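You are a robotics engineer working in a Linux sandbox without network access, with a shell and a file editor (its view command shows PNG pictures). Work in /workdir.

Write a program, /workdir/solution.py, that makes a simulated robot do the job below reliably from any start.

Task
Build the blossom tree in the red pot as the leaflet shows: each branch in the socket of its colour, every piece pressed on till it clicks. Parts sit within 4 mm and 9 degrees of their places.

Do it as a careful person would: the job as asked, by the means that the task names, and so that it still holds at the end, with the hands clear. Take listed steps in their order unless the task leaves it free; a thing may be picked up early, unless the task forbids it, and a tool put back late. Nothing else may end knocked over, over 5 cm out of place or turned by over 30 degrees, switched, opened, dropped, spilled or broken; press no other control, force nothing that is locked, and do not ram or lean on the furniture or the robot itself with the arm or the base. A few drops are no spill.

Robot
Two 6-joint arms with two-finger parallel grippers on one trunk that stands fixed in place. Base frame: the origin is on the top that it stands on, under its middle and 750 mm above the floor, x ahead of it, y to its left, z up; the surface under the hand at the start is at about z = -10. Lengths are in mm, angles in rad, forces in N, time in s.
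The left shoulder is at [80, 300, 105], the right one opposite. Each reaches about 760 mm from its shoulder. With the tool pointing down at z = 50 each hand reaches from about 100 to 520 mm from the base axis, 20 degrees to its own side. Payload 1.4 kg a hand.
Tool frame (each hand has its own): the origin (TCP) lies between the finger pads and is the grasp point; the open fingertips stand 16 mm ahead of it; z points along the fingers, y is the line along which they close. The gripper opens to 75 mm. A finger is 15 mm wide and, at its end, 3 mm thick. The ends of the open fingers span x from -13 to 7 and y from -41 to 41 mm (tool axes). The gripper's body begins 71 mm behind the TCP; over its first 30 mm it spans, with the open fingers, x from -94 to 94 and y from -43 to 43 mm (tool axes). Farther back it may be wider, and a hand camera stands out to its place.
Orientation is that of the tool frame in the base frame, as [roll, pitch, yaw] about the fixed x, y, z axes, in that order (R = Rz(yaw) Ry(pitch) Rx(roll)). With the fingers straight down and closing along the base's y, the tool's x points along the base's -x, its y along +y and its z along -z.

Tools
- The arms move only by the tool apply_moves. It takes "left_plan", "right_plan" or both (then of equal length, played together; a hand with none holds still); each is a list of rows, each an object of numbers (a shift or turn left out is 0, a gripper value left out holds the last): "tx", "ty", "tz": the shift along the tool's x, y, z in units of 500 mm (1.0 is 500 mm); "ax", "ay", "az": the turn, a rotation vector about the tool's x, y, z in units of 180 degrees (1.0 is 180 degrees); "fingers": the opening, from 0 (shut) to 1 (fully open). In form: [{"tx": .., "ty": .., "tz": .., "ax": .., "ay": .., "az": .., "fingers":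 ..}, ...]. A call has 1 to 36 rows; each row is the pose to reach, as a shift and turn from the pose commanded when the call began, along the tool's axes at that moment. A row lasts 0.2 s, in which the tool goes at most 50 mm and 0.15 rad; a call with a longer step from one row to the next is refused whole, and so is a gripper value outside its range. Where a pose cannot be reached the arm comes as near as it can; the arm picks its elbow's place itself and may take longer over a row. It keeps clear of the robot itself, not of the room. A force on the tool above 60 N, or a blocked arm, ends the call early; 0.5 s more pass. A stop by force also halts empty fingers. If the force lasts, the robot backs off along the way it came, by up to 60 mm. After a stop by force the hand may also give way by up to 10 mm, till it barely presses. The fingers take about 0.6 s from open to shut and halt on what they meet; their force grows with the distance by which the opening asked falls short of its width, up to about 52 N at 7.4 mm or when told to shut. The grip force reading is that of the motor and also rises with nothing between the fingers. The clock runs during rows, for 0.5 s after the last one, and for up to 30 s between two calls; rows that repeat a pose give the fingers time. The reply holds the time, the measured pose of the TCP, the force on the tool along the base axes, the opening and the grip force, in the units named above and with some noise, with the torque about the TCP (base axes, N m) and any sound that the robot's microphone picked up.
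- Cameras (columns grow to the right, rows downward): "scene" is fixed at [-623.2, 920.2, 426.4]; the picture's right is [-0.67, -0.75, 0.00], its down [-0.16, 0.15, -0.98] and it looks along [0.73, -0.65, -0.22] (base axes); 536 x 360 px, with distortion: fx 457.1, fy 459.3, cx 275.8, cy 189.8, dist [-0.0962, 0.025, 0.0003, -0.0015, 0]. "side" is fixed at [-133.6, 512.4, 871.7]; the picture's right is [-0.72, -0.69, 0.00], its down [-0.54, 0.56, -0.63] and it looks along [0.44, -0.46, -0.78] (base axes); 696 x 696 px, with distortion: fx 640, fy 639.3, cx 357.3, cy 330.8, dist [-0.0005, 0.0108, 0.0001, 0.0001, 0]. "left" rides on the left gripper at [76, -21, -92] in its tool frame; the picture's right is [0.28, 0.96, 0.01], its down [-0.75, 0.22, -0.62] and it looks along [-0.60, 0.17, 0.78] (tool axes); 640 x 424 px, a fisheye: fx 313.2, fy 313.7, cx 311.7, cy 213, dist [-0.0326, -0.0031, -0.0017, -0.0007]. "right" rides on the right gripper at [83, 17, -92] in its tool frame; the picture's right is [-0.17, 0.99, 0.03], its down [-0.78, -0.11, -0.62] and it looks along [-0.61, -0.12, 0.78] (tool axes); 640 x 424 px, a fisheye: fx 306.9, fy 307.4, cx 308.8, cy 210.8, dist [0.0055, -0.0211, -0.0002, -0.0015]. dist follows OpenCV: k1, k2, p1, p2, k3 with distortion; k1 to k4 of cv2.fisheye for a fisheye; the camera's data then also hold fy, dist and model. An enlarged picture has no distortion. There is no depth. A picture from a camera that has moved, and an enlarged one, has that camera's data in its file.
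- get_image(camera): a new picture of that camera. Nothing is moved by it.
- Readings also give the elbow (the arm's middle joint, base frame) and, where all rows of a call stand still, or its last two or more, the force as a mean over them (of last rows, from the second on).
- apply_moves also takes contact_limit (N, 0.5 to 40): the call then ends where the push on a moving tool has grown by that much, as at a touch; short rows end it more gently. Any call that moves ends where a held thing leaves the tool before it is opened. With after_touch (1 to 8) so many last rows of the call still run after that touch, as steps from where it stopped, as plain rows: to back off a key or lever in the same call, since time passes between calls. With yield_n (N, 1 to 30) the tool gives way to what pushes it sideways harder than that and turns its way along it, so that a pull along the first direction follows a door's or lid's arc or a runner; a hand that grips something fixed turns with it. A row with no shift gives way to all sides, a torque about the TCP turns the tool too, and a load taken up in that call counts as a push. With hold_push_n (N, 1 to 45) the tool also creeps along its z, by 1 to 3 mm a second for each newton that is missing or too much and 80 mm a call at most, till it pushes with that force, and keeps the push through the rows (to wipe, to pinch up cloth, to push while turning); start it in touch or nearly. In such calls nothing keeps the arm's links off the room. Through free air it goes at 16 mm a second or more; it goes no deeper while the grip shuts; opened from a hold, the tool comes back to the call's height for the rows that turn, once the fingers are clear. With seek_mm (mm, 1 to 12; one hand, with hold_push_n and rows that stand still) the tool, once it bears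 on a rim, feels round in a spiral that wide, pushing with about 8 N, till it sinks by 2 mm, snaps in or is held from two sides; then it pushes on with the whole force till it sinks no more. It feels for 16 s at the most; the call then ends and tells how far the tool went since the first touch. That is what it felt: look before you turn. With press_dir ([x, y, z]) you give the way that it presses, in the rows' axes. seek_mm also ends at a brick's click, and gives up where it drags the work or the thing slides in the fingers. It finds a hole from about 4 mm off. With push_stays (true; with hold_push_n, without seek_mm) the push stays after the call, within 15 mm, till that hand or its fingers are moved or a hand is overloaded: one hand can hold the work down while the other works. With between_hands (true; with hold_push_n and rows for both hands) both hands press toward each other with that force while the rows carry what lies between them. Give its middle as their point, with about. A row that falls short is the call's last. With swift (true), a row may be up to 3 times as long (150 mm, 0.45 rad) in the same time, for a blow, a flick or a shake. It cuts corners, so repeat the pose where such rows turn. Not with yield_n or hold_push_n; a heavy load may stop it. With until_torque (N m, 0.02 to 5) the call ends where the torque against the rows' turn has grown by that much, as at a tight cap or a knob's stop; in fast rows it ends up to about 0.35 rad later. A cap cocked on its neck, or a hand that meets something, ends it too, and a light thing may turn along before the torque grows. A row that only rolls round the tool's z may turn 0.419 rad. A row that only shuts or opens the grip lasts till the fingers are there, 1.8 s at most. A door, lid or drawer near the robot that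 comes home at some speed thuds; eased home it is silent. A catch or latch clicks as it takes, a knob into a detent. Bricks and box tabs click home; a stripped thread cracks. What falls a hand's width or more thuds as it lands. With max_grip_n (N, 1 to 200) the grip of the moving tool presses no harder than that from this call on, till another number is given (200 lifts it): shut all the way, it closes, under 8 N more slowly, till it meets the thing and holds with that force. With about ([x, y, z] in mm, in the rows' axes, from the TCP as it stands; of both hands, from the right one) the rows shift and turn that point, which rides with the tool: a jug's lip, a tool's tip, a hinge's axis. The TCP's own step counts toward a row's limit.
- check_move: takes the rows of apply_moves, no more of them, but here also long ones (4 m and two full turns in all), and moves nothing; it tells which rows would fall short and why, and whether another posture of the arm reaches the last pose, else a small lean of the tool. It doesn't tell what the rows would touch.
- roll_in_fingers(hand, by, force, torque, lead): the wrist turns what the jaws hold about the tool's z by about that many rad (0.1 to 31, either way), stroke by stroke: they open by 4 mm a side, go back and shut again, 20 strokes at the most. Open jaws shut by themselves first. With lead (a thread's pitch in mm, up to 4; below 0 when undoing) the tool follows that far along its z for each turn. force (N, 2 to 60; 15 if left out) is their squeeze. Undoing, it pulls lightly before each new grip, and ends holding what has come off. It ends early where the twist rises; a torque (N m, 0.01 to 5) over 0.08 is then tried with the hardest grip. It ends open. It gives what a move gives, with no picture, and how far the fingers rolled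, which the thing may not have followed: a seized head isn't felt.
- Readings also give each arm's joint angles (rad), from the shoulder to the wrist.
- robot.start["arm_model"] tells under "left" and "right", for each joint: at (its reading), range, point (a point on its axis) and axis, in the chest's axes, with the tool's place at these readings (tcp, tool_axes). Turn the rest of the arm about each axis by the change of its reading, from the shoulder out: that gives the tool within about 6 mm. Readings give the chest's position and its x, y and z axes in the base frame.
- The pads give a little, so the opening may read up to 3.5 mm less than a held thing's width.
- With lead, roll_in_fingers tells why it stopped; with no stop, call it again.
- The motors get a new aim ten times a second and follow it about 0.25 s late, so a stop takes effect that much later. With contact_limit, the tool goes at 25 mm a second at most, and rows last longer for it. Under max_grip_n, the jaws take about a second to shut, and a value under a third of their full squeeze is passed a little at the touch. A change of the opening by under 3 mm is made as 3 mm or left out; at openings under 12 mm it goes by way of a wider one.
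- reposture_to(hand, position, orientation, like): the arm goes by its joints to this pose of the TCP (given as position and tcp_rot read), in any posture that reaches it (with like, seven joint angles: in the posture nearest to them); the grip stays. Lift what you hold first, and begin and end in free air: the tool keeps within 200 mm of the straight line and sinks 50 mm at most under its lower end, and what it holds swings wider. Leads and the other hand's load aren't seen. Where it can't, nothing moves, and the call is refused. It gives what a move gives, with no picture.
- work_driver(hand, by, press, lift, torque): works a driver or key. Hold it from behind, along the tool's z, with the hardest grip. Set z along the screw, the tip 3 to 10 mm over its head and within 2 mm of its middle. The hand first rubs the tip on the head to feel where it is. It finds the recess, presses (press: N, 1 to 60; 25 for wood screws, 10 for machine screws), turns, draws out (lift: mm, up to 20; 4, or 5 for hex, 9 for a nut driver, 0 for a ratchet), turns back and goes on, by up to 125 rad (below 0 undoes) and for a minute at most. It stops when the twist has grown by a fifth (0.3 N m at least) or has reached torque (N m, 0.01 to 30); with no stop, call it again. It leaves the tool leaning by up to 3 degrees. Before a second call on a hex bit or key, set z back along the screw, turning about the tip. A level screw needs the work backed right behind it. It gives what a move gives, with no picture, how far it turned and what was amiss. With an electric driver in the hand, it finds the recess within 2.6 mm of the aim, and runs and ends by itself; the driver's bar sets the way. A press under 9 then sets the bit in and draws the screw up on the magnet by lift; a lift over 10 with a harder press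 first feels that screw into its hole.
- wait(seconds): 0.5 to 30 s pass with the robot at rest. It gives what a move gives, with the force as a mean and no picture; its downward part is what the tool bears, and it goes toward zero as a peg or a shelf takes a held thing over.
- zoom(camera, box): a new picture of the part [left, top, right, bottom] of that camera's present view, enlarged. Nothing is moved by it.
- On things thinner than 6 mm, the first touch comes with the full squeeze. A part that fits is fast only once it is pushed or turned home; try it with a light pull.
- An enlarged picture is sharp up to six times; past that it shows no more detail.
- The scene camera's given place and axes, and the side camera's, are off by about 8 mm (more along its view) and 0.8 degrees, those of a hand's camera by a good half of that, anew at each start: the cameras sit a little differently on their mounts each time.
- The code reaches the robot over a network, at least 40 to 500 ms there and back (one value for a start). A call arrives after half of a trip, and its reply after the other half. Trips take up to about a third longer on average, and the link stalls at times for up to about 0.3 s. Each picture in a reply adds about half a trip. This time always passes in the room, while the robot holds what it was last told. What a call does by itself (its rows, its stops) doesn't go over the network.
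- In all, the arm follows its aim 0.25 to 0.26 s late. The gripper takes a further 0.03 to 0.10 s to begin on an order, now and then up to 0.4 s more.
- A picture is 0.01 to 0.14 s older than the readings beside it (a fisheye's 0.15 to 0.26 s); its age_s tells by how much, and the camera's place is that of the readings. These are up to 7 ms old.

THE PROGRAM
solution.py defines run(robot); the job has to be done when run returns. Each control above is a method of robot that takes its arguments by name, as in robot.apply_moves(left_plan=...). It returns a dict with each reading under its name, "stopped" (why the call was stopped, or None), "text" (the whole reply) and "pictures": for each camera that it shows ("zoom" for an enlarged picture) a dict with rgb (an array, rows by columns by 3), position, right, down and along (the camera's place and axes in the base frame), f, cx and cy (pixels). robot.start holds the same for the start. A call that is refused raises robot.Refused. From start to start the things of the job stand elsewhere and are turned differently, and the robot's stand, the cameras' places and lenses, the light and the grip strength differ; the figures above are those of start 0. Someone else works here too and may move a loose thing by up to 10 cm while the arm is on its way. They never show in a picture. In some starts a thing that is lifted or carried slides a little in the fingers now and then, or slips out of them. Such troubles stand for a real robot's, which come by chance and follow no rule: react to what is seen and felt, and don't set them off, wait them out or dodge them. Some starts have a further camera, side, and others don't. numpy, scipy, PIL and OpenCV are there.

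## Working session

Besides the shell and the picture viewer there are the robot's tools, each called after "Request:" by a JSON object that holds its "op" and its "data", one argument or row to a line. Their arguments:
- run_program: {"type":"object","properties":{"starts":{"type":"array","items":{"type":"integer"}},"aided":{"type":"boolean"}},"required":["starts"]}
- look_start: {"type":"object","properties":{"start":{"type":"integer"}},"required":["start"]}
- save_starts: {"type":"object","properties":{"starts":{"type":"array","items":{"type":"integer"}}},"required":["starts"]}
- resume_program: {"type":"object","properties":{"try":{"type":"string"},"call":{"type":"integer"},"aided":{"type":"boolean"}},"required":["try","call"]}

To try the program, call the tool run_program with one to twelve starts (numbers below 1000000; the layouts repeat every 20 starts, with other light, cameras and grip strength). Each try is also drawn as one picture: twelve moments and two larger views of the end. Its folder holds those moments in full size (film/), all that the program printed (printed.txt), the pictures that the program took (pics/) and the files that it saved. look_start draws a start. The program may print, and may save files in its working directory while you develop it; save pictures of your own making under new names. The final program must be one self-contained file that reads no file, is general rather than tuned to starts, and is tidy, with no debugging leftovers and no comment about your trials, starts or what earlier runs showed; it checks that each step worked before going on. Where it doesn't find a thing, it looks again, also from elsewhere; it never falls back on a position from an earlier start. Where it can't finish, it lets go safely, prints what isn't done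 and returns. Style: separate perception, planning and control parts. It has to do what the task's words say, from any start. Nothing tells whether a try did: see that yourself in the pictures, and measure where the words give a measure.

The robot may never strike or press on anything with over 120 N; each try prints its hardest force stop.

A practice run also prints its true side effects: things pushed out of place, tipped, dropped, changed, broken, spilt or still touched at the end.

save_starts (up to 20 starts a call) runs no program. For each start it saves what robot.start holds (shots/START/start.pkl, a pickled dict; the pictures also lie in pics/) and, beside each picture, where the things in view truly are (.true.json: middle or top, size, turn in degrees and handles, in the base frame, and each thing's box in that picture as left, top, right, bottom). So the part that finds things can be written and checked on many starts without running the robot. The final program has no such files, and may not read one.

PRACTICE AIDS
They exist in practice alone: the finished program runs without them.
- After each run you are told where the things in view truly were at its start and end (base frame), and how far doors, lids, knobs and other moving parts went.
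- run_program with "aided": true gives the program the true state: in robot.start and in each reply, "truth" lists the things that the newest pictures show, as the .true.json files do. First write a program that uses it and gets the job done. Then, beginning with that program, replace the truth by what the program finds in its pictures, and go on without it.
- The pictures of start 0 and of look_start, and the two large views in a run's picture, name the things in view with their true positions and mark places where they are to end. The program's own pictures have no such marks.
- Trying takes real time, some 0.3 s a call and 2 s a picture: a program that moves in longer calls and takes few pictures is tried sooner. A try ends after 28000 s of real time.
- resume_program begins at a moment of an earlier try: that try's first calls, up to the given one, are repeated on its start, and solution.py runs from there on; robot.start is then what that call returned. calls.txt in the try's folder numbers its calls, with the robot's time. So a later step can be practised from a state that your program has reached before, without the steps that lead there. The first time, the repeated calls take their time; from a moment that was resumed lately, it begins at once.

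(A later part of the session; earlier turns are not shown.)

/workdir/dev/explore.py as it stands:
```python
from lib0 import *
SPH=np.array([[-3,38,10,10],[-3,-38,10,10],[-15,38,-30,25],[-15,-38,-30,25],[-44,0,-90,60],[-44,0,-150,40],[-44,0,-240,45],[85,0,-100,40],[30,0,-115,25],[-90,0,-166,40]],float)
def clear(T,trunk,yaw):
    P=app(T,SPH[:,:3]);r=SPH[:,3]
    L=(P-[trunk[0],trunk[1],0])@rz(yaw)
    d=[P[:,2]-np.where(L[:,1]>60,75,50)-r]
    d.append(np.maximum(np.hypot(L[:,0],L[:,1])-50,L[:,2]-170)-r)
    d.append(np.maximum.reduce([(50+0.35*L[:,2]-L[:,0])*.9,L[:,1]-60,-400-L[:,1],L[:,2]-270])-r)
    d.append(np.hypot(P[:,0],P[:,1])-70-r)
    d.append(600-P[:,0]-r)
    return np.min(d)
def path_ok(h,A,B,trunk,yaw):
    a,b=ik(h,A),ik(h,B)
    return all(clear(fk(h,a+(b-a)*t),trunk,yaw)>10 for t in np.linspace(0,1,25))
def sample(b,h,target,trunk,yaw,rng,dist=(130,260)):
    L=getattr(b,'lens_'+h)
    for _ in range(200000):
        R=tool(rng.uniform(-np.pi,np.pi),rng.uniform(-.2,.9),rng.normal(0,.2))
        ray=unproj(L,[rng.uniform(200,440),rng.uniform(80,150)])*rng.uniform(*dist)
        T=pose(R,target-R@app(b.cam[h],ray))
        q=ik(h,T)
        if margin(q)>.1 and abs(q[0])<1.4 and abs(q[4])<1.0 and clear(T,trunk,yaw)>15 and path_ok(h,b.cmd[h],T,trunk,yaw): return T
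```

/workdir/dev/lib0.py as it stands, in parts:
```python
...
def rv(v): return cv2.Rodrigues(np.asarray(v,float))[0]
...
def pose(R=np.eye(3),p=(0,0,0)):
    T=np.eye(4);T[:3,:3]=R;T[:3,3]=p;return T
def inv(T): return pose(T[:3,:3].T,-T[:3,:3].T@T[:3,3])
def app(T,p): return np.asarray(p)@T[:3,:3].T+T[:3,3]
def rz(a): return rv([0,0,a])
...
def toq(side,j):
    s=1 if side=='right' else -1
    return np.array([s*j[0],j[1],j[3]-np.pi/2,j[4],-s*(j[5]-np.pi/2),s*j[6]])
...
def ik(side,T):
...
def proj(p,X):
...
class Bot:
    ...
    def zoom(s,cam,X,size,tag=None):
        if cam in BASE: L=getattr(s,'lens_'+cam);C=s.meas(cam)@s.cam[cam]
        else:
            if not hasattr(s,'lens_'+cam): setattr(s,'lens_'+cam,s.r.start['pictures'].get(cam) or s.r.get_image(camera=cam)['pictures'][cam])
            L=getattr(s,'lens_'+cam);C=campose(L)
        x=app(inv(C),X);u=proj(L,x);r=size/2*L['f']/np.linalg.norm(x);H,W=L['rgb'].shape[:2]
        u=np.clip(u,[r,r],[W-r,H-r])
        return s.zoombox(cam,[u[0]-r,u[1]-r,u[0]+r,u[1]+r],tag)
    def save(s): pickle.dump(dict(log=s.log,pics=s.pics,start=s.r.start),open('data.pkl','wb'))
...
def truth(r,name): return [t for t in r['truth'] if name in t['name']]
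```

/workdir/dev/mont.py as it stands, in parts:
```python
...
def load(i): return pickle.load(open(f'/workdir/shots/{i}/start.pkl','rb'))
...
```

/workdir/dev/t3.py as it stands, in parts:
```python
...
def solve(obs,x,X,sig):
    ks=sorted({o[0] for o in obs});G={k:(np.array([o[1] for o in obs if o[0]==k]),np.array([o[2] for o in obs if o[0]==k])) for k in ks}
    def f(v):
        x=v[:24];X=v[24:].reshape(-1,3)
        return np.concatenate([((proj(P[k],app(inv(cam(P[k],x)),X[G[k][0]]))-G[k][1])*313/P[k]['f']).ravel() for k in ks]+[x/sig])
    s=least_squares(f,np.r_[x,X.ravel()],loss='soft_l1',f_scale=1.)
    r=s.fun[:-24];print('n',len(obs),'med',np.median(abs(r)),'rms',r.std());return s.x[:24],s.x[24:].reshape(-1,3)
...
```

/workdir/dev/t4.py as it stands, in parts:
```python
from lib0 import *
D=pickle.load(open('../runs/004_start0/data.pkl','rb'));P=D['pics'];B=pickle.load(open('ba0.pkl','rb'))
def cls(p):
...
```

View /workdir/view/a.png

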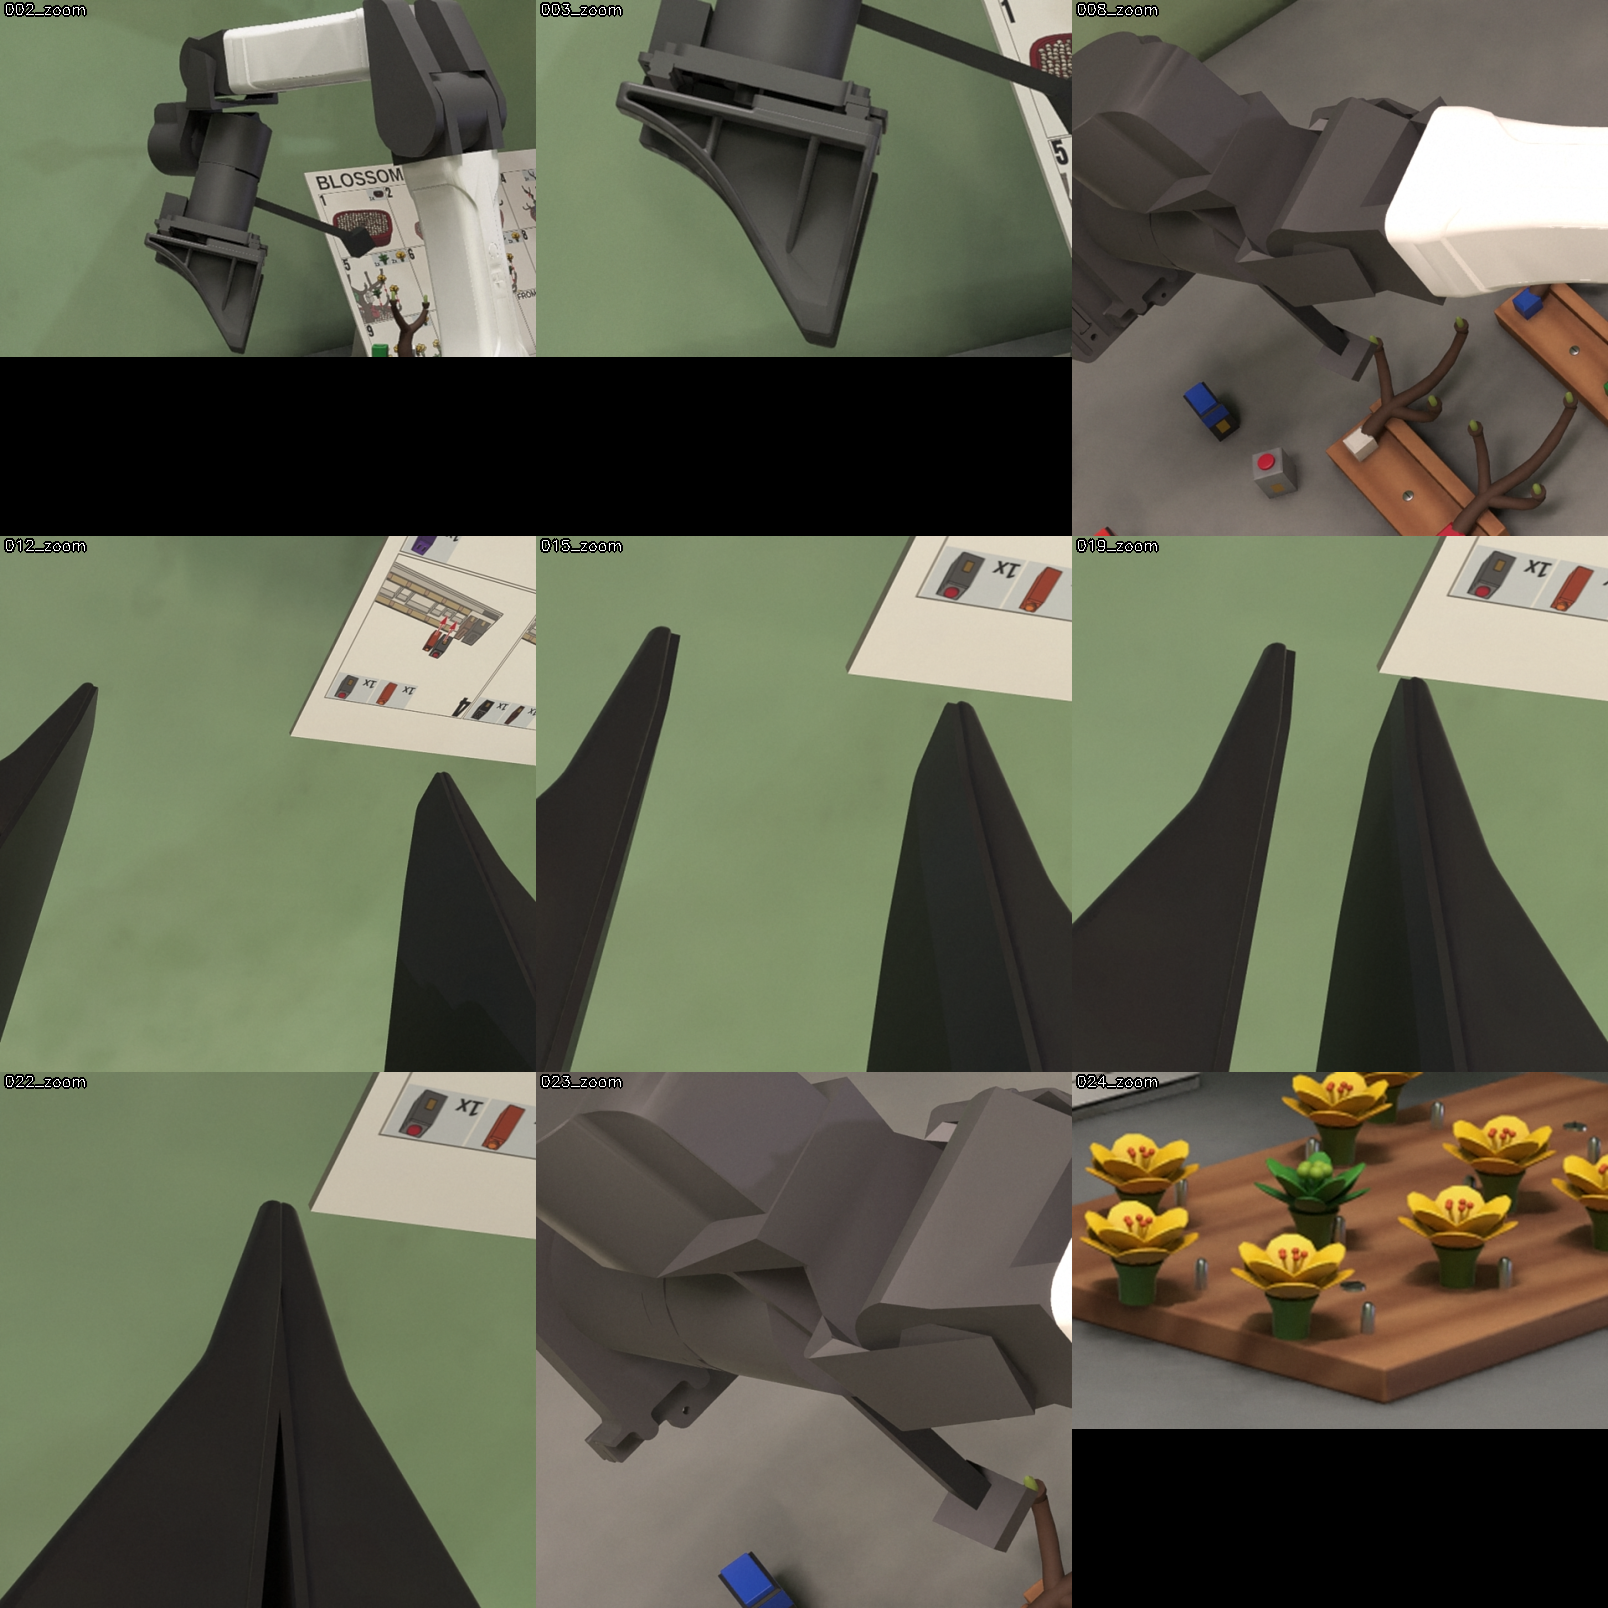

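```bash
cd /workdir/dev; cat > edge0.py <<'E'
from lib0 import *
from scipy.interpolate import CubicSpline
ANG=np.linspace(0,2*np.pi,20,endpoint=False);CIRC=np.c_[np.cos(ANG),np.sin(ANG)]*1.008
def lathe(prof,at=(0,0,0)): return np.vstack([np.c_[CIRC*r,np.full(len(CIRC),z)] for r,z in prof])+at
def block(levels,at=(0,0,0),yaw=0,rnd=0.):
    a=np.radians([0,45,90]);pts=[]
    for hx,hy,z in levels:
        for sx in(1,-1):
            for sy in(1,-1): pts+=[[sx*(hx-rnd+rnd*np.cos(t)),sy*(hy-rnd+rnd*np.sin(t)),z] for t in a]
    return np.array(pts)@rz(yaw).T+at
def limb(knots,n=8):
    k=np.asarray(knots,float);s=CubicSpline(np.linspace(0,1,len(k)),k);t=np.linspace(0,1,n+1);c=s(t);d=s(t,1)[:,:3]
    d/=np.linalg.norm(d,axis=1,keepdims=True);u=np.cross(d,np.cross(d[0],d[-1]+[.013,.017,.01]));u/=np.linalg.norm(u,axis=1,keepdims=True);v=np.cross(d,u)
    rings=[c[i,:3]+c[i,3]*(CIRC[:,:1]*u[i]+CIRC[:,1:]*v[i]) for i in range(n+1)]
    return [np.vstack(rings[i:i+2]) for i in range(n)]
# class: mean log(R/G), log(B/G), spreads
COL={'bark':(.36,-.30,.16,.2),'pin':(-.1,-.85,.15,.35),'red':(1.5,.1,.6,.5),'blue':(-.6,.9,.45,.45),'green':(-.9,-.75,.45,.45),'white':(.03,-.05,.12,.15),'finger':(.05,0,.2,.2),'stem':(-.4,-.7,.35,.4),'yellow':(.3,-2,.2,.9),'leaf':(-.7,-1,.5,.6),'pot':(1.4,0,.6,.5),'dark':(.2,-.25,.25,.3)}
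def like(c,cls):
    m=COL[cls];c=np.log(c+3);return np.exp(-.5*(((c[...,0]-c[...,1]-m[0])/m[2])**2+((c[...,2]-c[...,1]-m[1])/m[3])**2)/2)
def outline(p,C,solids,step=5):
    """solids: list of (cls, world pts). returns samples (ia,ib,t,normal,cls)"""
    H,W=p['rgb'].shape[:2];Ci=inv(C);lab=np.full((H,W),-1,np.int32);off=np.cumsum([0]+[len(s[1]) for s in solids]);hs={}
    Ys=[app(Ci,s[1]) for s in solids];dep=np.array([np.linalg.norm(Y.mean(0)) for Y in Ys])
    for i in np.argsort(-dep):
        if Ys[i][:,2].min()<5: continue
        u=proj(p,Ys[i])
        if (u.max(0)<0).any() or (u.min(0)>[W,H]).any(): continue
        h=cv2.convexHull(u.astype(np.float32),returnPoints=False)[:,0];hs[i]=(h,u[h])
        cv2.fillConvexPoly(lab,np.round(u[h]*16).astype(np.int32),int(i),shift=4)
    names=np.array([s[0] for s in solids]+['']);out=[];dep=np.r_[dep,1e9]
    for i,(h,u) in hs.items():
        if solids[i][0].split('#')[0] not in COL: continue
        e=np.roll(u,-1,0)-u;l=np.linalg.norm(e,axis=1)+1e-9;cum=np.r_[0,np.cumsum(l)];s=np.arange(step/2,cum[-1],step);k=np.searchsorted(cum,s)-1
        if not len(s): continue
        t=(s-cum[k])/l[k];x=u[k]+e[k]*t[:,None];n=np.c_[e[k,1],-e[k,0]]/l[k,None]
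        ok=(x>6).all(1)&(x<[W-7,H-7]).all(1);k,t,x,n=k[ok],t[ok],x[ok],n[ok]
        at=lambda d:lab[tuple(np.round(x+d*n).astype(int).T[::-1])]
        ok=(at(-1.2)==i)&(names[at(1.5)]!=names[i])&(names[at(4)]!=names[i])&(dep[at(2)]>dep[i])
        out+=[(off[i]+h[a],off[i]+h[(a+1)%len(h)],b,c,solids[i][0].split('#')[0]) for a,b,c in zip(k[ok],t[ok],n[ok])]
    if not out: return None
    return [np.array(x) for x in zip(*out)]
def search(p,x,n,cls,L):
    if 'sm' not in p: p['sm']=cv2.GaussianBlur(p['rgb'].astype(np.float32),(0,0),.7)
    ts=np.arange(-L-3,L+3.01,.5);g=(x[:,None]+ts[None,:,None]*n[:,None]).astype(np.float32);tn=n[:,None,::-1]*[1,-1]
    I=np.mean([cv2.remap(p['sm'],(g+o*tn).astype(np.float32),None,cv2.INTER_LINEAR,borderMode=cv2.BORDER_REPLICATE) for o in(-1.5,0,1.5)],0)
    d=I[:,8:-4]-I[:,4:-8];m=d.mean(2,keepdims=True);G=np.sqrt(m[...,0]**2+3*((d-m)**2).sum(2))
    a=np.zeros(G.shape);b=a.copy()
    for c in set(cls): i=cls==c;k=like(I[i],c);a[i]=k[:,2:-10];b[i]=k[:,10:-2]
    ts=ts[6:-6];S=G/(G+8)*a*(1-.6*np.minimum(b/(a+1e-9),1))*np.exp(-.5*(ts/L)**2)
    pk=np.zeros(G.shape,bool);pk[:,1:-1]=(G[:,1:-1]>=G[:,:-2])&(G[:,1:-1]>G[:,2:]);S*=pk
    j=np.clip(S.argmax(1),1,len(ts)-2);r=np.arange(len(j));g0,g1,g2=G[r,j-1],G[r,j],G[r,j+1]
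    return ts[j]+.5*np.clip(.5*(g0-g2)/(g0-2*g1+g2-1e-9),-.5,.5),S[r,j]
def dpose(d): return pose(rv(d[3:]),d[:3])
def flat(prm): return np.concatenate([np.ravel(np.array(v,float)) for v in prm.values()])
def unflat(prm,v):
    o={};i=0
    for k,x in prm.items(): x=np.array(x,float);o[k]=v[i:i+x.size].reshape(x.shape);i+=x.size
    return o
def fit(build,prm,sig,views,ranges,vs=(.3,.002),verbose=True):
    """build(prm)-> {scene: solids}; views: dict(p,C,scene,group)"""
    v=flat(prm);v0=v.copy();sg=flat({k:np.broadcast_to(sig.get(k,sig['*']),np.shape(x)) for k,x in prm.items()});free=np.nonzero(sg>0)[0];nf=len(free)
    groups=sorted({w['group'] for w in views});D=np.zeros((len(groups),6))
    for w in views: D[groups.index(w['group'])]=w.get('d',0)
    pts=lambda v:{s:np.vstack([x[1] for x in so]) for s,so in build(unflat(prm,v)).items()}
    for mm in ranges:
        S=build(unflat(prm,v));X=pts(v);dX={s:np.zeros(x.shape+(nf,),np.float32) for s,x in X.items()}
        for a,i in enumerate(free):
            w=v.copy();w[i]+=1e-4
            for s,x in pts(w).items(): dX[s][...,a]=(x-X[s])/1e-4
        pr=np.r_[sg[free],np.tile([vs[0]]*3+[vs[1]]*3,len(groups))];Hh=np.diag(1/pr**2);g=-np.r_[(v-v0)[free],D.ravel()]/pr**2;al=[]
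        for w in views:
            p=w['p'];gi=groups.index(w['group']);C=w['C']@dpose(D[gi]);o=outline(p,C,S[w['scene']]);w['o']=None
            if o is None: continue
            ia,ib,t,n,cls=o;x=X[w['scene']];Y=app(inv(C),x[ia]+(x[ib]-x[ia])*t[:,None]);u=proj(p,Y)
            ppm=p['f']/np.median(np.linalg.norm(Y,axis=1));L=max(2.5,mm*ppm);r,s=search(p,u,n,cls,L);w['o']=(u,n,r,s)
            A=np.stack([((proj(p,Y+e*1e-3)-u)*n).sum(1)/1e-3 for e in np.eye(3)],1)
            d=dX[w['scene']];J=np.c_[np.einsum('ij,ijk->ik',A@C[:3,:3].T,d[ia]+(d[ib]-d[ia])*t[:,None,None]),-A,np.cross(A,Y)]
            wt=(s>.08)*np.minimum(s/.3,1)/(1+(r/(.4*L))**2)**2/max(1,L/4)**2/2
            ix=np.r_[np.arange(nf),nf+6*gi+np.arange(6)];Hh[np.ix_(ix,ix)]+=J.T@(J*wt[:,None]);g[ix]+=J.T@(wt*r);al.append(np.where(s>.08,abs(r),99))
        st=np.linalg.solve(Hh,g);v[free]+=st[:nf];D+=st[nf:].reshape(-1,6);al=np.concatenate(al)
        if verbose: print(mm,len(al),'med',np.round(np.median(al),2),'<1px',np.round((al<1).mean(),2),end=' | ')
    for w in views: w['d']=D[groups.index(w['group'])]
    print('view sd',D.std(0)*[1,1,1,57,57,57])
    return unflat(prm,v)
def overlay(ws,name,cols=3,size=533,crop=True):
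    ims=[]
    for w in ws:
        im=w['p']['rgb'][...,::-1];H,W=im.shape[:2];x0,y0,sd=0,0,max(H,W)
        if w['o'] is not None and crop:
            u=w['o'][0];lo,hi=u.min(0)-15,u.max(0)+15;sd=(hi-lo).max();x0,y0=(lo+hi)/2-sd/2
        k=size/sd;im=cv2.warpAffine(im,np.array([[k,0,-k*x0],[0,k,-k*y0]]),(size,size),flags=cv2.INTER_CUBIC)
        im=(255*(im/255)**.75).astype(np.uint8)
        if w['o'] is not None:
            for u,n,r,s in zip(*w['o']):
                cv2.circle(im,tuple(np.round((u-[x0,y0])*k*16).astype(int)),14,(255,255,0) if s>.08 and abs(r)<1.2 else (255,0,255),-1,cv2.LINE_AA,4)
        cv2.putText(im,str(w.get('name',w['group'])),(4,16),0,.6,(255,255,255),1);ims.append(im)
    ims+=[ims[0]*0]*(-len(ims)%cols)
    cv2.imwrite(f'/workdir/view/{name}.png',np.vstack([np.hstack(ims[i:i+cols]) for i in range(0,len(ims),cols)]))
def P6(v): return pose(rz(np.radians(v[5]))@rv(np.radians([v[3],v[4],0])),v[:3])
def put(T,so): return [(c,app(T,x)) for c,x in so]
def pin(at,k):
    r,h,cr,cr2,ch=k
    return [('pin',lathe([(r,0),(r,h-2.6),(r*.8,h-1.1),(r*.4,h)],at)),('bark',lathe([(cr2,-ch),(cr,-1.2),(cr,0)],at))]
def branch(q,c):
    k=q['cube'];so=[(c,block([(k[0],k[1],0),(k[0],k[1],k[2]-k[3]),(k[0]-k[3],k[1]-k[3],k[2])]))]
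    for i,t in enumerate('MLR'):
        at=q[c+'pins'][i];so+=pin(at,q['pin'])
        so+=[('bark',x) for x in limb(np.vstack([q[c+t],[*(at-[0,0,4]),q['endr'][0]]]),10 if t=='M' else 6)]
    return so
def trunk(q):
    so=[('bark',x) for x in limb(q['stem'],10)]+[('bark',lathe([(q['foot'][0],0),(q['foot'][1],8)]))]
    for i,t in enumerate('LR'):
        at=q['tpins'][i];so+=pin(at,q['pin'])+[('bark',x) for x in limb(np.vstack([q['t'+t],[*(at-[0,0,4]),q['endr'][1]]]),6)]
    k=q['sock']
    for c,s in zip(('red','blue','white','green'),q['socks']):
        so.append((c,block([(k[0]-.6,k[1]-.6,-k[2]),(k[0],k[1],-k[2]+1),(k[0],k[1],-1),(k[0]-.3,k[1]-.3,-.3),(k[0]-1,k[1]-1,0)],s[:3],np.radians(s[3]),1.)))
        so+=[('arm',x) for x in limb([[s[0]*.2,s[1]*.2,s[2]-30,5.5],[s[0]*.6,s[1]*.6,s[2]-27,5],[s[0],s[1],s[2]-21,4]],3)]
    return so
E
cat > t5.py <<'E'
from edge0 import *
D=pickle.load(open('../runs/004_start0/data.pkl','rb'));P=D['pics'];B=pickle.load(open('ba0.pkl','rb'));X=dict(zip(B['names'],B['X']))
q=dict(cube=[6,5.5,13,1.2],pin=[1.7,8.5,4,3,4.5],endr=[2.8,3.2])
CS=('red','blue','white','green')
for c in CS:
    M,L,R=[X[c[0]+t] for t in 'MLR'];k=(L[1]-M[1])/50.3
    T=P6([0,0,0,0,1,-87]);T[:3,3]=M-T[:3,:3]@[94*(1+(k-1)*.95),0,50]
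    q[c+'pose']=[*T[:3,3],0,1,-87];pn=app(inv(T),[M,L,R])-[0,0,4.2];q[c+'pins']=pn;m=pn[0,0]
    q[c+'M']=[[5,0,9,4.5],[.3*m,0,16,4.2],[.6*m,0,17,3.8],[.87*m,0,26,3.3]]
    q[c+'L']=[[.3*m,0,16,3.2],[.45*m,18,28,3]];q[c+'R']=[[.3*m,0,16,3.2],[.45*m,-19,22,3]]
build=lambda q:{0:sum([put(P6(q[c+'pose']),branch(q,c)) for c in CS],[])}
views=[dict(p=P[k],C=C,scene=0,group=k//2) for k,C in B['cams'].items() if P[k]['tag'] in CS]
sig={'*':3.,'cube':1,'pin':.5,'endr':.5,**{c+'pose':[5,5,5,0,0,2] for c in CS},**{c+t:[2,3,3,.3] for c in CS for t in 'MLR'}}
q=fit(build,q,sig,views,[4,4,3,3,2,2,1.5,1,1,.7,.7])
for k,v in q.items(): print(k,np.round(v,1).tolist())
pickle.dump(q,open('br0.pkl','wb'))
overlay([views[i] for i in (1,3,7,9,13,21)],'a')
E
time python3 t5.py
```

```text
4 17055 med 3.04 <1px 0.21 | 4 17382 med 1.62 <1px 0.38 | 3 17463 med 1.03 <1px 0.49 | 3 17493 med 0.86 <1px 0.54 | 2 17448 med 0.74 <1px 0.59 | 2 17438 med 0.68 <1px 0.62 | 1.5 17473 med 0.65 <1px 0.64 | 1 17481 med 0.62 <1px 0.66 | 1 17475 med 0.61 <1px 0.66 | 0.7 17474 med 0.59 <1px 0.67 | 0.7 17505 med 0.58 <1px 0.67 | view sd [0.23 0.19 0.28 0.07 0.1  0.08]
cube [7.0, 6.1, 9.6, 4.0]
pin [2.0, 8.9, 4.4, 4.2, 4.0]
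endr [3.3, 3.2]
redpose [257.9, 470.7, 7.3, 0.0, 1.0, -87.2]
redpins [[98.2, 0.6, 41.8], [46.4, 27.2, 46.9], [47.6, -27.1, 35.9]]
redM [[4.2, 1.5, 2.6, 4.6], [33.9, 0.6, 16.6, 4.3], [59.0, -2.7, 15.6, 4.2], [85.1, -0.3, 21.5, 3.7]]
redL [[30.5, -2.8, 13.1, 2.7], [41.7, 17.9, 22.2, 2.2]]
redR [[29.2, -1.4, 14.5, 3.7], [42.3, -19.7, 14.3, 3.5]]
bluepose [354.2, 341.8, 7.8, 0.0, 1.0, -87.9]
bluepins [[95.4, 1.6, 40.2], [46.1, 27.6, 45.3], [47.6, -26.7, 34.5]]
blueM [[7.3, -0.9, 1.4, 4.3], [33.7, 1.4, 13.7, 4.4], [56.9, -2.5, 14.4, 4.3], [82.0, 0.5, 19.3, 3.7]]
blueL [[27.9, 1.6, 11.5, 2.6], [41.3, 19.1, 22.1, 2.6]]
blueR [[28.8, 0.3, 12.8, 3.8], [42.3, -19.4, 13.0, 3.5]]
whitepose [350.0, 476.8, 5.7, 0.0, 1.0, -87.2]
whitepins [[88.4, 0.9, 41.3], [42.9, 27.4, 46.4], [43.7, -26.9, 35.5]]
whiteM [[6.1, -1.7, 3.6, 4.6], [31.3, 1.5, 14.4, 4.5], [52.0, -2.8, 15.5, 4.3], [75.1, -0.3, 20.1, 3.8]]
whiteL [[25.5, 2.1, 10.5, 3.4], [38.5, 20.9, 26.1, 3.5]]
whiteR [[26.0, 0.9, 14.5, 3.7], [38.4, -19.1, 13.8, 3.6]]
greenpose [261.5, 339.0, 9.4, 0.0, 1.0, -87.9]
greenpins [[82.2, 2.1, 39.9], [39.1, 28.0, 45.3], [40.4, -26.2, 34.3]]
greenM [[5.7, 0.2, 8.6, 5.1], [28.7, 2.1, 13.9, 4.7], [48.2, -1.9, 14.1, 4.2], [70.4, 0.8, 19.4, 3.8]]
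greenL [[24.2, 0.7, 9.7, 3.1], [33.9, 19.4, 21.5, 3.3]]
greenR [[25.7, -2.0, 12.2, 3.9], [36.0, -19.9, 13.4, 3.4]]
real	0m18.701s
user	0m36.185s
sys	0m0.428s
```

View /workdir/view/a.png

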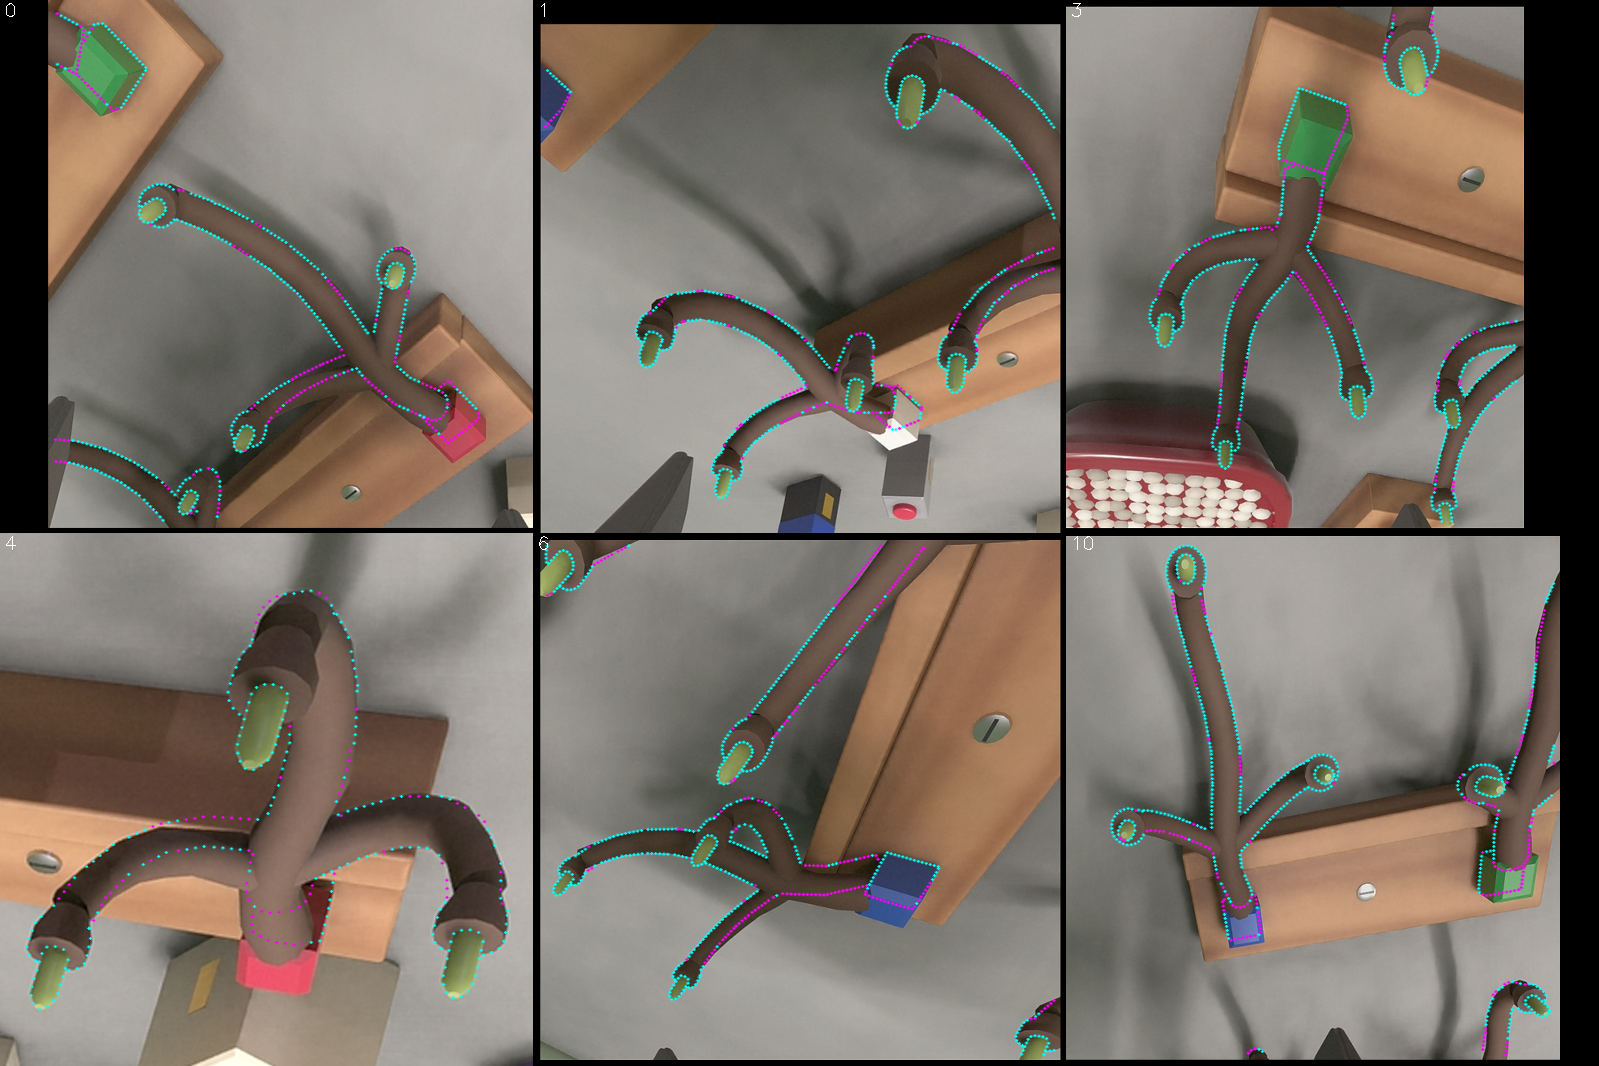

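```bash
cd /workdir/dev; cat >> edge0.py <<'E'
def pin(at,k):
    r,h,cr,cr2,ch=k
    return [('pin',lathe([(r,0),(r,h-2.4),(r*.8,h-1.0),(r*.45,h)],at)),('bark',lathe([(cr2,-ch),(cr,-1.6),(cr,0)],at))]
def branch(q,c):
    k=q['cube'];so=[(c,block([(k[0],k[1],0),(k[0],k[1],k[2]-k[3]),(k[0]-k[4],k[1]-k[4],k[2])]))];ln=q[c+'len'];f=np.array([ln/100,1,1,1])
    for i,t in enumerate('MLR'):
        at=q['pins'][i]*f[:3];so+=pin(at,q['pin'])
        so+=[('bark',x) for x in limb(np.vstack([q[t]*f,[*(at-[0,0,4.5]),q['endr'][0]]]),10 if t=='M' else 6)]
    return so
E
cat > t5.py <<'E'
from edge0 import *
D=pickle.load(open('../runs/004_start0/data.pkl','rb'));P=D['pics'];B=pickle.load(open('ba0.pkl','rb'));X=dict(zip(B['names'],B['X']))
o=pickle.load(open('br0.pkl','rb'))
q=dict(cube=[6.5,6,17,1.5,1.5],pin=[2,8.9,4.4,3.2,5],endr=[3.3,3.4])
CS=('red','blue','white','green')
q['pins']=[[100,0,42],[47.5,27,47],[49,-27,36]]
q['M']=[[6,0,14,4.7],[18,1,15.5,4.6],[34,.8,15.5,4.5],[59,-3,15.5,4.2],[85,-.8,21,3.7]]
q['L']=[[29,1,14,3.7],[43,20,24,3.5]];q['R']=[[30,0,14.5,3.7],[43,-20,14.3,3.5]]
for c in CS:
    ln=o[c+'pins'][0,0];q[c+'len']=ln;T=P6([0,0,0,0,1,-87]);q[c+'pose']=[*(app(P6(o[c+'pose']),o[c+'pins'][0])-app(T,[ln,0,42])),0,1,-87]
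O=P6([395,148,9,0,0,3]);q['tpose']=[395,148,9,0,0,3];F=pose(rz(np.radians(2)),[400,140,0]);cv=lambda a:[[*app(inv(O)@F,x[:3]),*x[3:]] for x in a]
q['tpins']=app(inv(O),[X['tL'],X['tR']])-[0,0,4.2];q['foot']=[16,13]
q['stem']=cv([[-5,8,16,12],[-4,5,38,11.5],[-4,9,60,10.5],[-3,11,82,8.5],[-4,8,104,7]])
q['tL']=cv([[-4,9,101,5.5],[-8,25,118,4]]);q['tR']=cv([[-4,7,101,5.5],[-6,-9,110,4]])
q['sock']=[8,7.5,19];q['socks']=cv([[-20,-17,47,-120],[-20,37,58,115],[20,-12,70,-42],[18,30,82,42]])
build=lambda q:{0:sum([put(P6(q[c+'pose']),branch(q,c)) for c in CS],[])+put(P6(q['tpose']),trunk(q))}
views=[dict(p=P[k],C=C,scene=0,group=k//2) for k,C in B['cams'].items()]
sig={'*':3.,'cube':.5,'sock':.3,'pin':.5,'endr':.5,'tpose':0,'pins':[[0,0,2],[2,2,2],[2,2,2]],**{c+'pose':[5,5,5,.1,.05,2] for c in CS},**{t:[.3,2,2,.1] for t in 'MLR'},'stem':[3,3,0,1],'tL':[2,.3,2,.5],'tR':[2,.3,2,.5]}
q=fit(build,q,sig,views,[4,4,3,3,3,2,2,2,1.5,1.5,1,1,.7,.7])
for k,v in q.items(): print(k,np.round(v,1).tolist())
pickle.dump(q,open('br1.pkl','wb'))
overlay([views[i] for i in (7,9,13,41,43,45,47,49,51)],'a')
E
time python3 t5.py
```

```text
4 24687 med 1.55 <1px 0.35 | 4 24527 med 0.78 <1px 0.58 | 3 24557 med 0.62 <1px 0.67 | 3 24575 med 0.58 <1px 0.7 | 3 24580 med 0.56 <1px 0.71 | 2 24573 med 0.55 <1px 0.72 | 2 24591 med 0.52 <1px 0.74 | 2 24589 med 0.52 <1px 0.74 | 1.5 24618 med 0.51 <1px 0.75 | 1.5 24601 med 0.5 <1px 0.75 | 1 24600 med 0.5 <1px 0.76 | 1 24598 med 0.5 <1px 0.76 | 0.7 24603 med 0.49 <1px 0.76 | 0.7 24611 med 0.49 <1px 0.76 | view sd [0.2  0.21 0.32 0.07 0.11 0.09]
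cube [6.7, 6.4, 14.9, 2.2, 2.4]
pin [1.9, 8.9, 4.5, 3.9, 4.7]
endr [3.1, 2.9]
pins [[100.0, 0.0, 39.6], [48.7, 26.9, 44.8], [49.2, -27.4, 33.7]]
M [[6.1, -0.4, 9.9, 4.9], [17.3, 1.9, 11.4, 5.2], [35.1, 1.5, 13.0, 4.6], [58.5, -3.3, 13.8, 4.3], [84.6, -1.0, 17.9, 3.8]]
L [[29.1, 3.0, 13.3, 3.9], [43.0, 19.6, 22.9, 3.5]]
R [[29.7, 0.5, 12.7, 3.9], [43.4, -19.5, 11.9, 3.5]]
redlen 100.3
redpose [257.6, 472.9, 9.3, -0.0, 0.9, -86.8]
bluelen 95.4
bluepose [354.1, 341.9, 8.1, -0.1, 1.0, -86.8]
whitelen 88.5
whitepose [350.1, 477.1, 7.2, -0.1, 1.0, -86.8]
greenlen 82.6
greenpose [261.7, 339.7, 9.7, -0.0, 1.0, -86.6]
tpose [395.0, 148.0, 9.0, 0.0, 0.0, 3.0]
tpins [[-5.8, 25.1, 131.9], [-3.3, -23.3, 120.4]]
foot [14.9, 14.1]
stem [[0.6, 4.6, 7.0, 11.0], [-2.2, -2.7, 29.0, 10.7], [-1.2, 0.7, 51.0, 9.6], [1.3, 3.9, 73.0, 8.4], [-1.6, -2.9, 95.0, 6.0]]
tL [[0.6, 0.7, 92.2, 5.5], [-3.9, 17.0, 110.1, 4.3]]
tR [[0.4, -1.2, 91.2, 5.4], [-2.6, -17.1, 100.9, 4.4]]
sock [8.2, 7.4, 17.7]
socks [[-15.7, -25.9, 40.0, -118.9], [-13.0, 28.7, 49.5, 113.8], [21.9, -20.0, 64.7, -43.4], [23.1, 20.9, 74.3, 40.7]]
real	0m29.055s
user	0m57.010s
sys	0m0.399s
```

View /workdir/view/a.png

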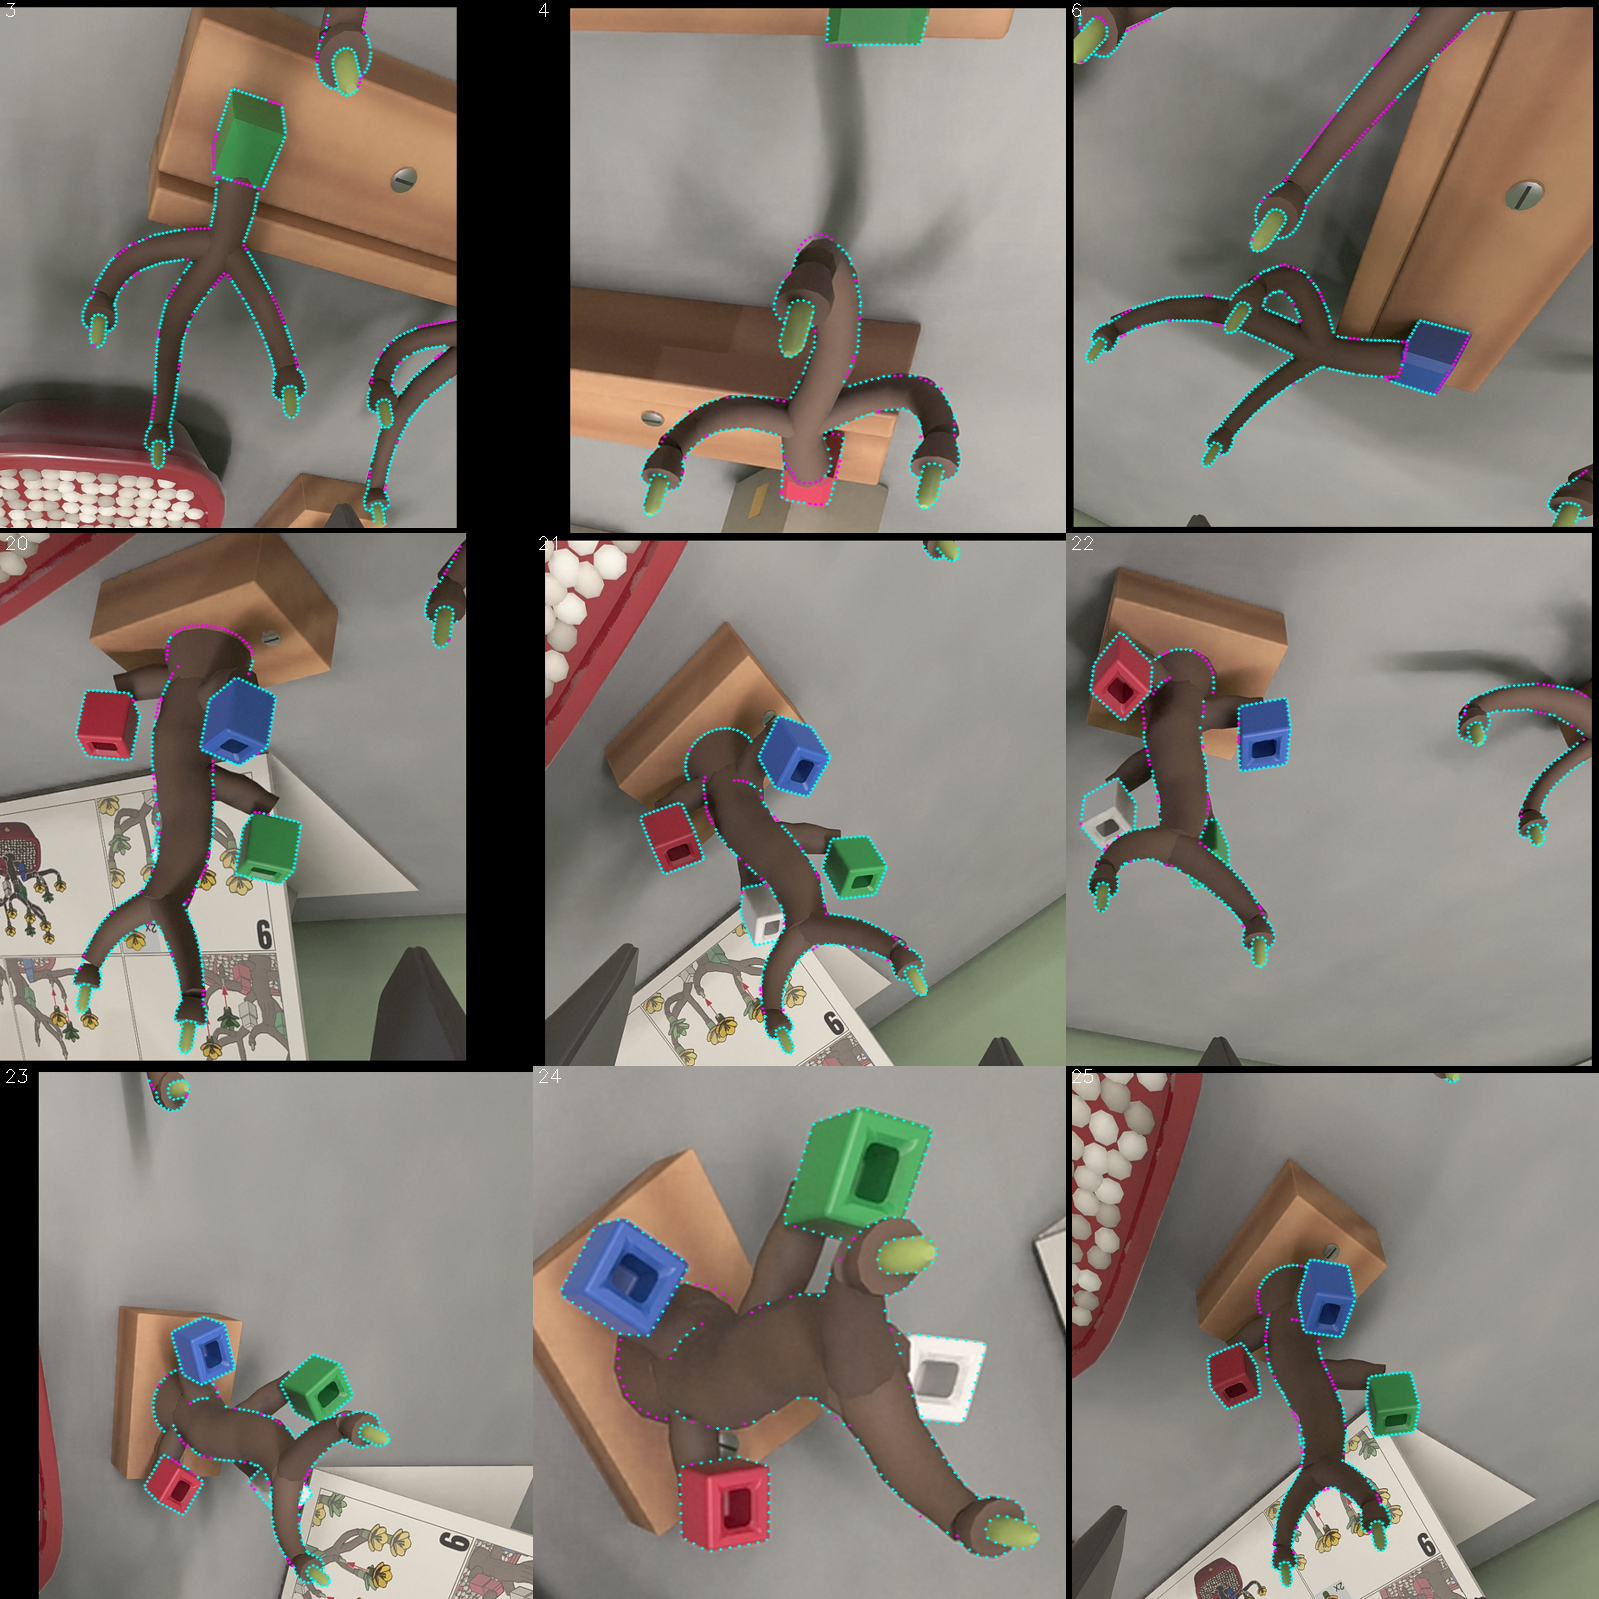

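```bash
cd /workdir/dev; cat > t6.py <<'E'
from lib0 import *
D=pickle.load(open('../runs/004_start0/data.pkl','rb'));L=[l for l in D['log'] if l['h']=='left']
qc=np.array([ik('left',l['cmd']) for l in L]);qm=np.array([toq('left',l['left_joint angles']) for l in L])
e=np.degrees(qm-qc)[1:];d=np.degrees(np.diff(qc,axis=0))
for j in range(6):
    print(j,[f'{e[m,j].mean():.2f}+-{e[m,j].std():.2f}({m.sum()})' for a,b in((-200,-20),(-20,-4),(-4,0),(0,4),(4,20),(20,200)) for m in [(d[:,j]>a)&(d[:,j]<=b)] if m.any()])
E
python3 t6.py
cd ..; cat > solution.py <<'E'
import sys; sys.path.insert(0,'/workdir/dev')
from explore import *
def run(robot):
    b=Bot(robot)
    tr=truth(robot.start,'trunk')[0];c=np.array(tr['centre']);R=rz(np.radians(tr['yaw']+90));c[2]=tr['foot_top_z'][0]
    for cam in robot.start['pictures']:
        if cam in('side','scene'): b.zoom(cam,c+R@[110,-240,45],200,'leaf')
    b.save()
E
```

```text
0 ['0.22+-0.15(31)', '0.22+-0.14(89)', '0.14+-0.12(30)', '-0.11+-0.15(20)', '-0.12+-0.13(89)', '-0.12+-0.13(33)']
1 ['0.17+-0.19(53)', '0.19+-0.17(75)', '0.06+-0.19(19)', '-0.34+-0.16(19)', '-0.43+-0.15(70)', '-0.52+-0.20(56)']
2 ['0.45+-0.26(58)', '0.32+-0.20(68)', '0.24+-0.19(23)', '-0.24+-0.15(18)', '-0.31+-0.18(68)', '-0.37+-0.17(57)']
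3 ['0.53+-0.18(47)', '0.48+-0.20(80)', '0.27+-0.24(28)', '0.00+-0.17(22)', '-0.19+-0.19(60)', '-0.22+-0.21(55)']
4 ['0.27+-0.15(69)', '0.20+-0.18(58)', '0.17+-0.14(8)', '-0.18+-0.20(18)', '-0.30+-0.16(68)', '-0.39+-0.15(71)']
5 ['0.36+-0.18(122)', '0.25+-0.20(26)', '0.33+-0.26(3)', '0.02+-0.27(6)', '-0.18+-0.21(20)', '-0.27+-0.18(114)']
```

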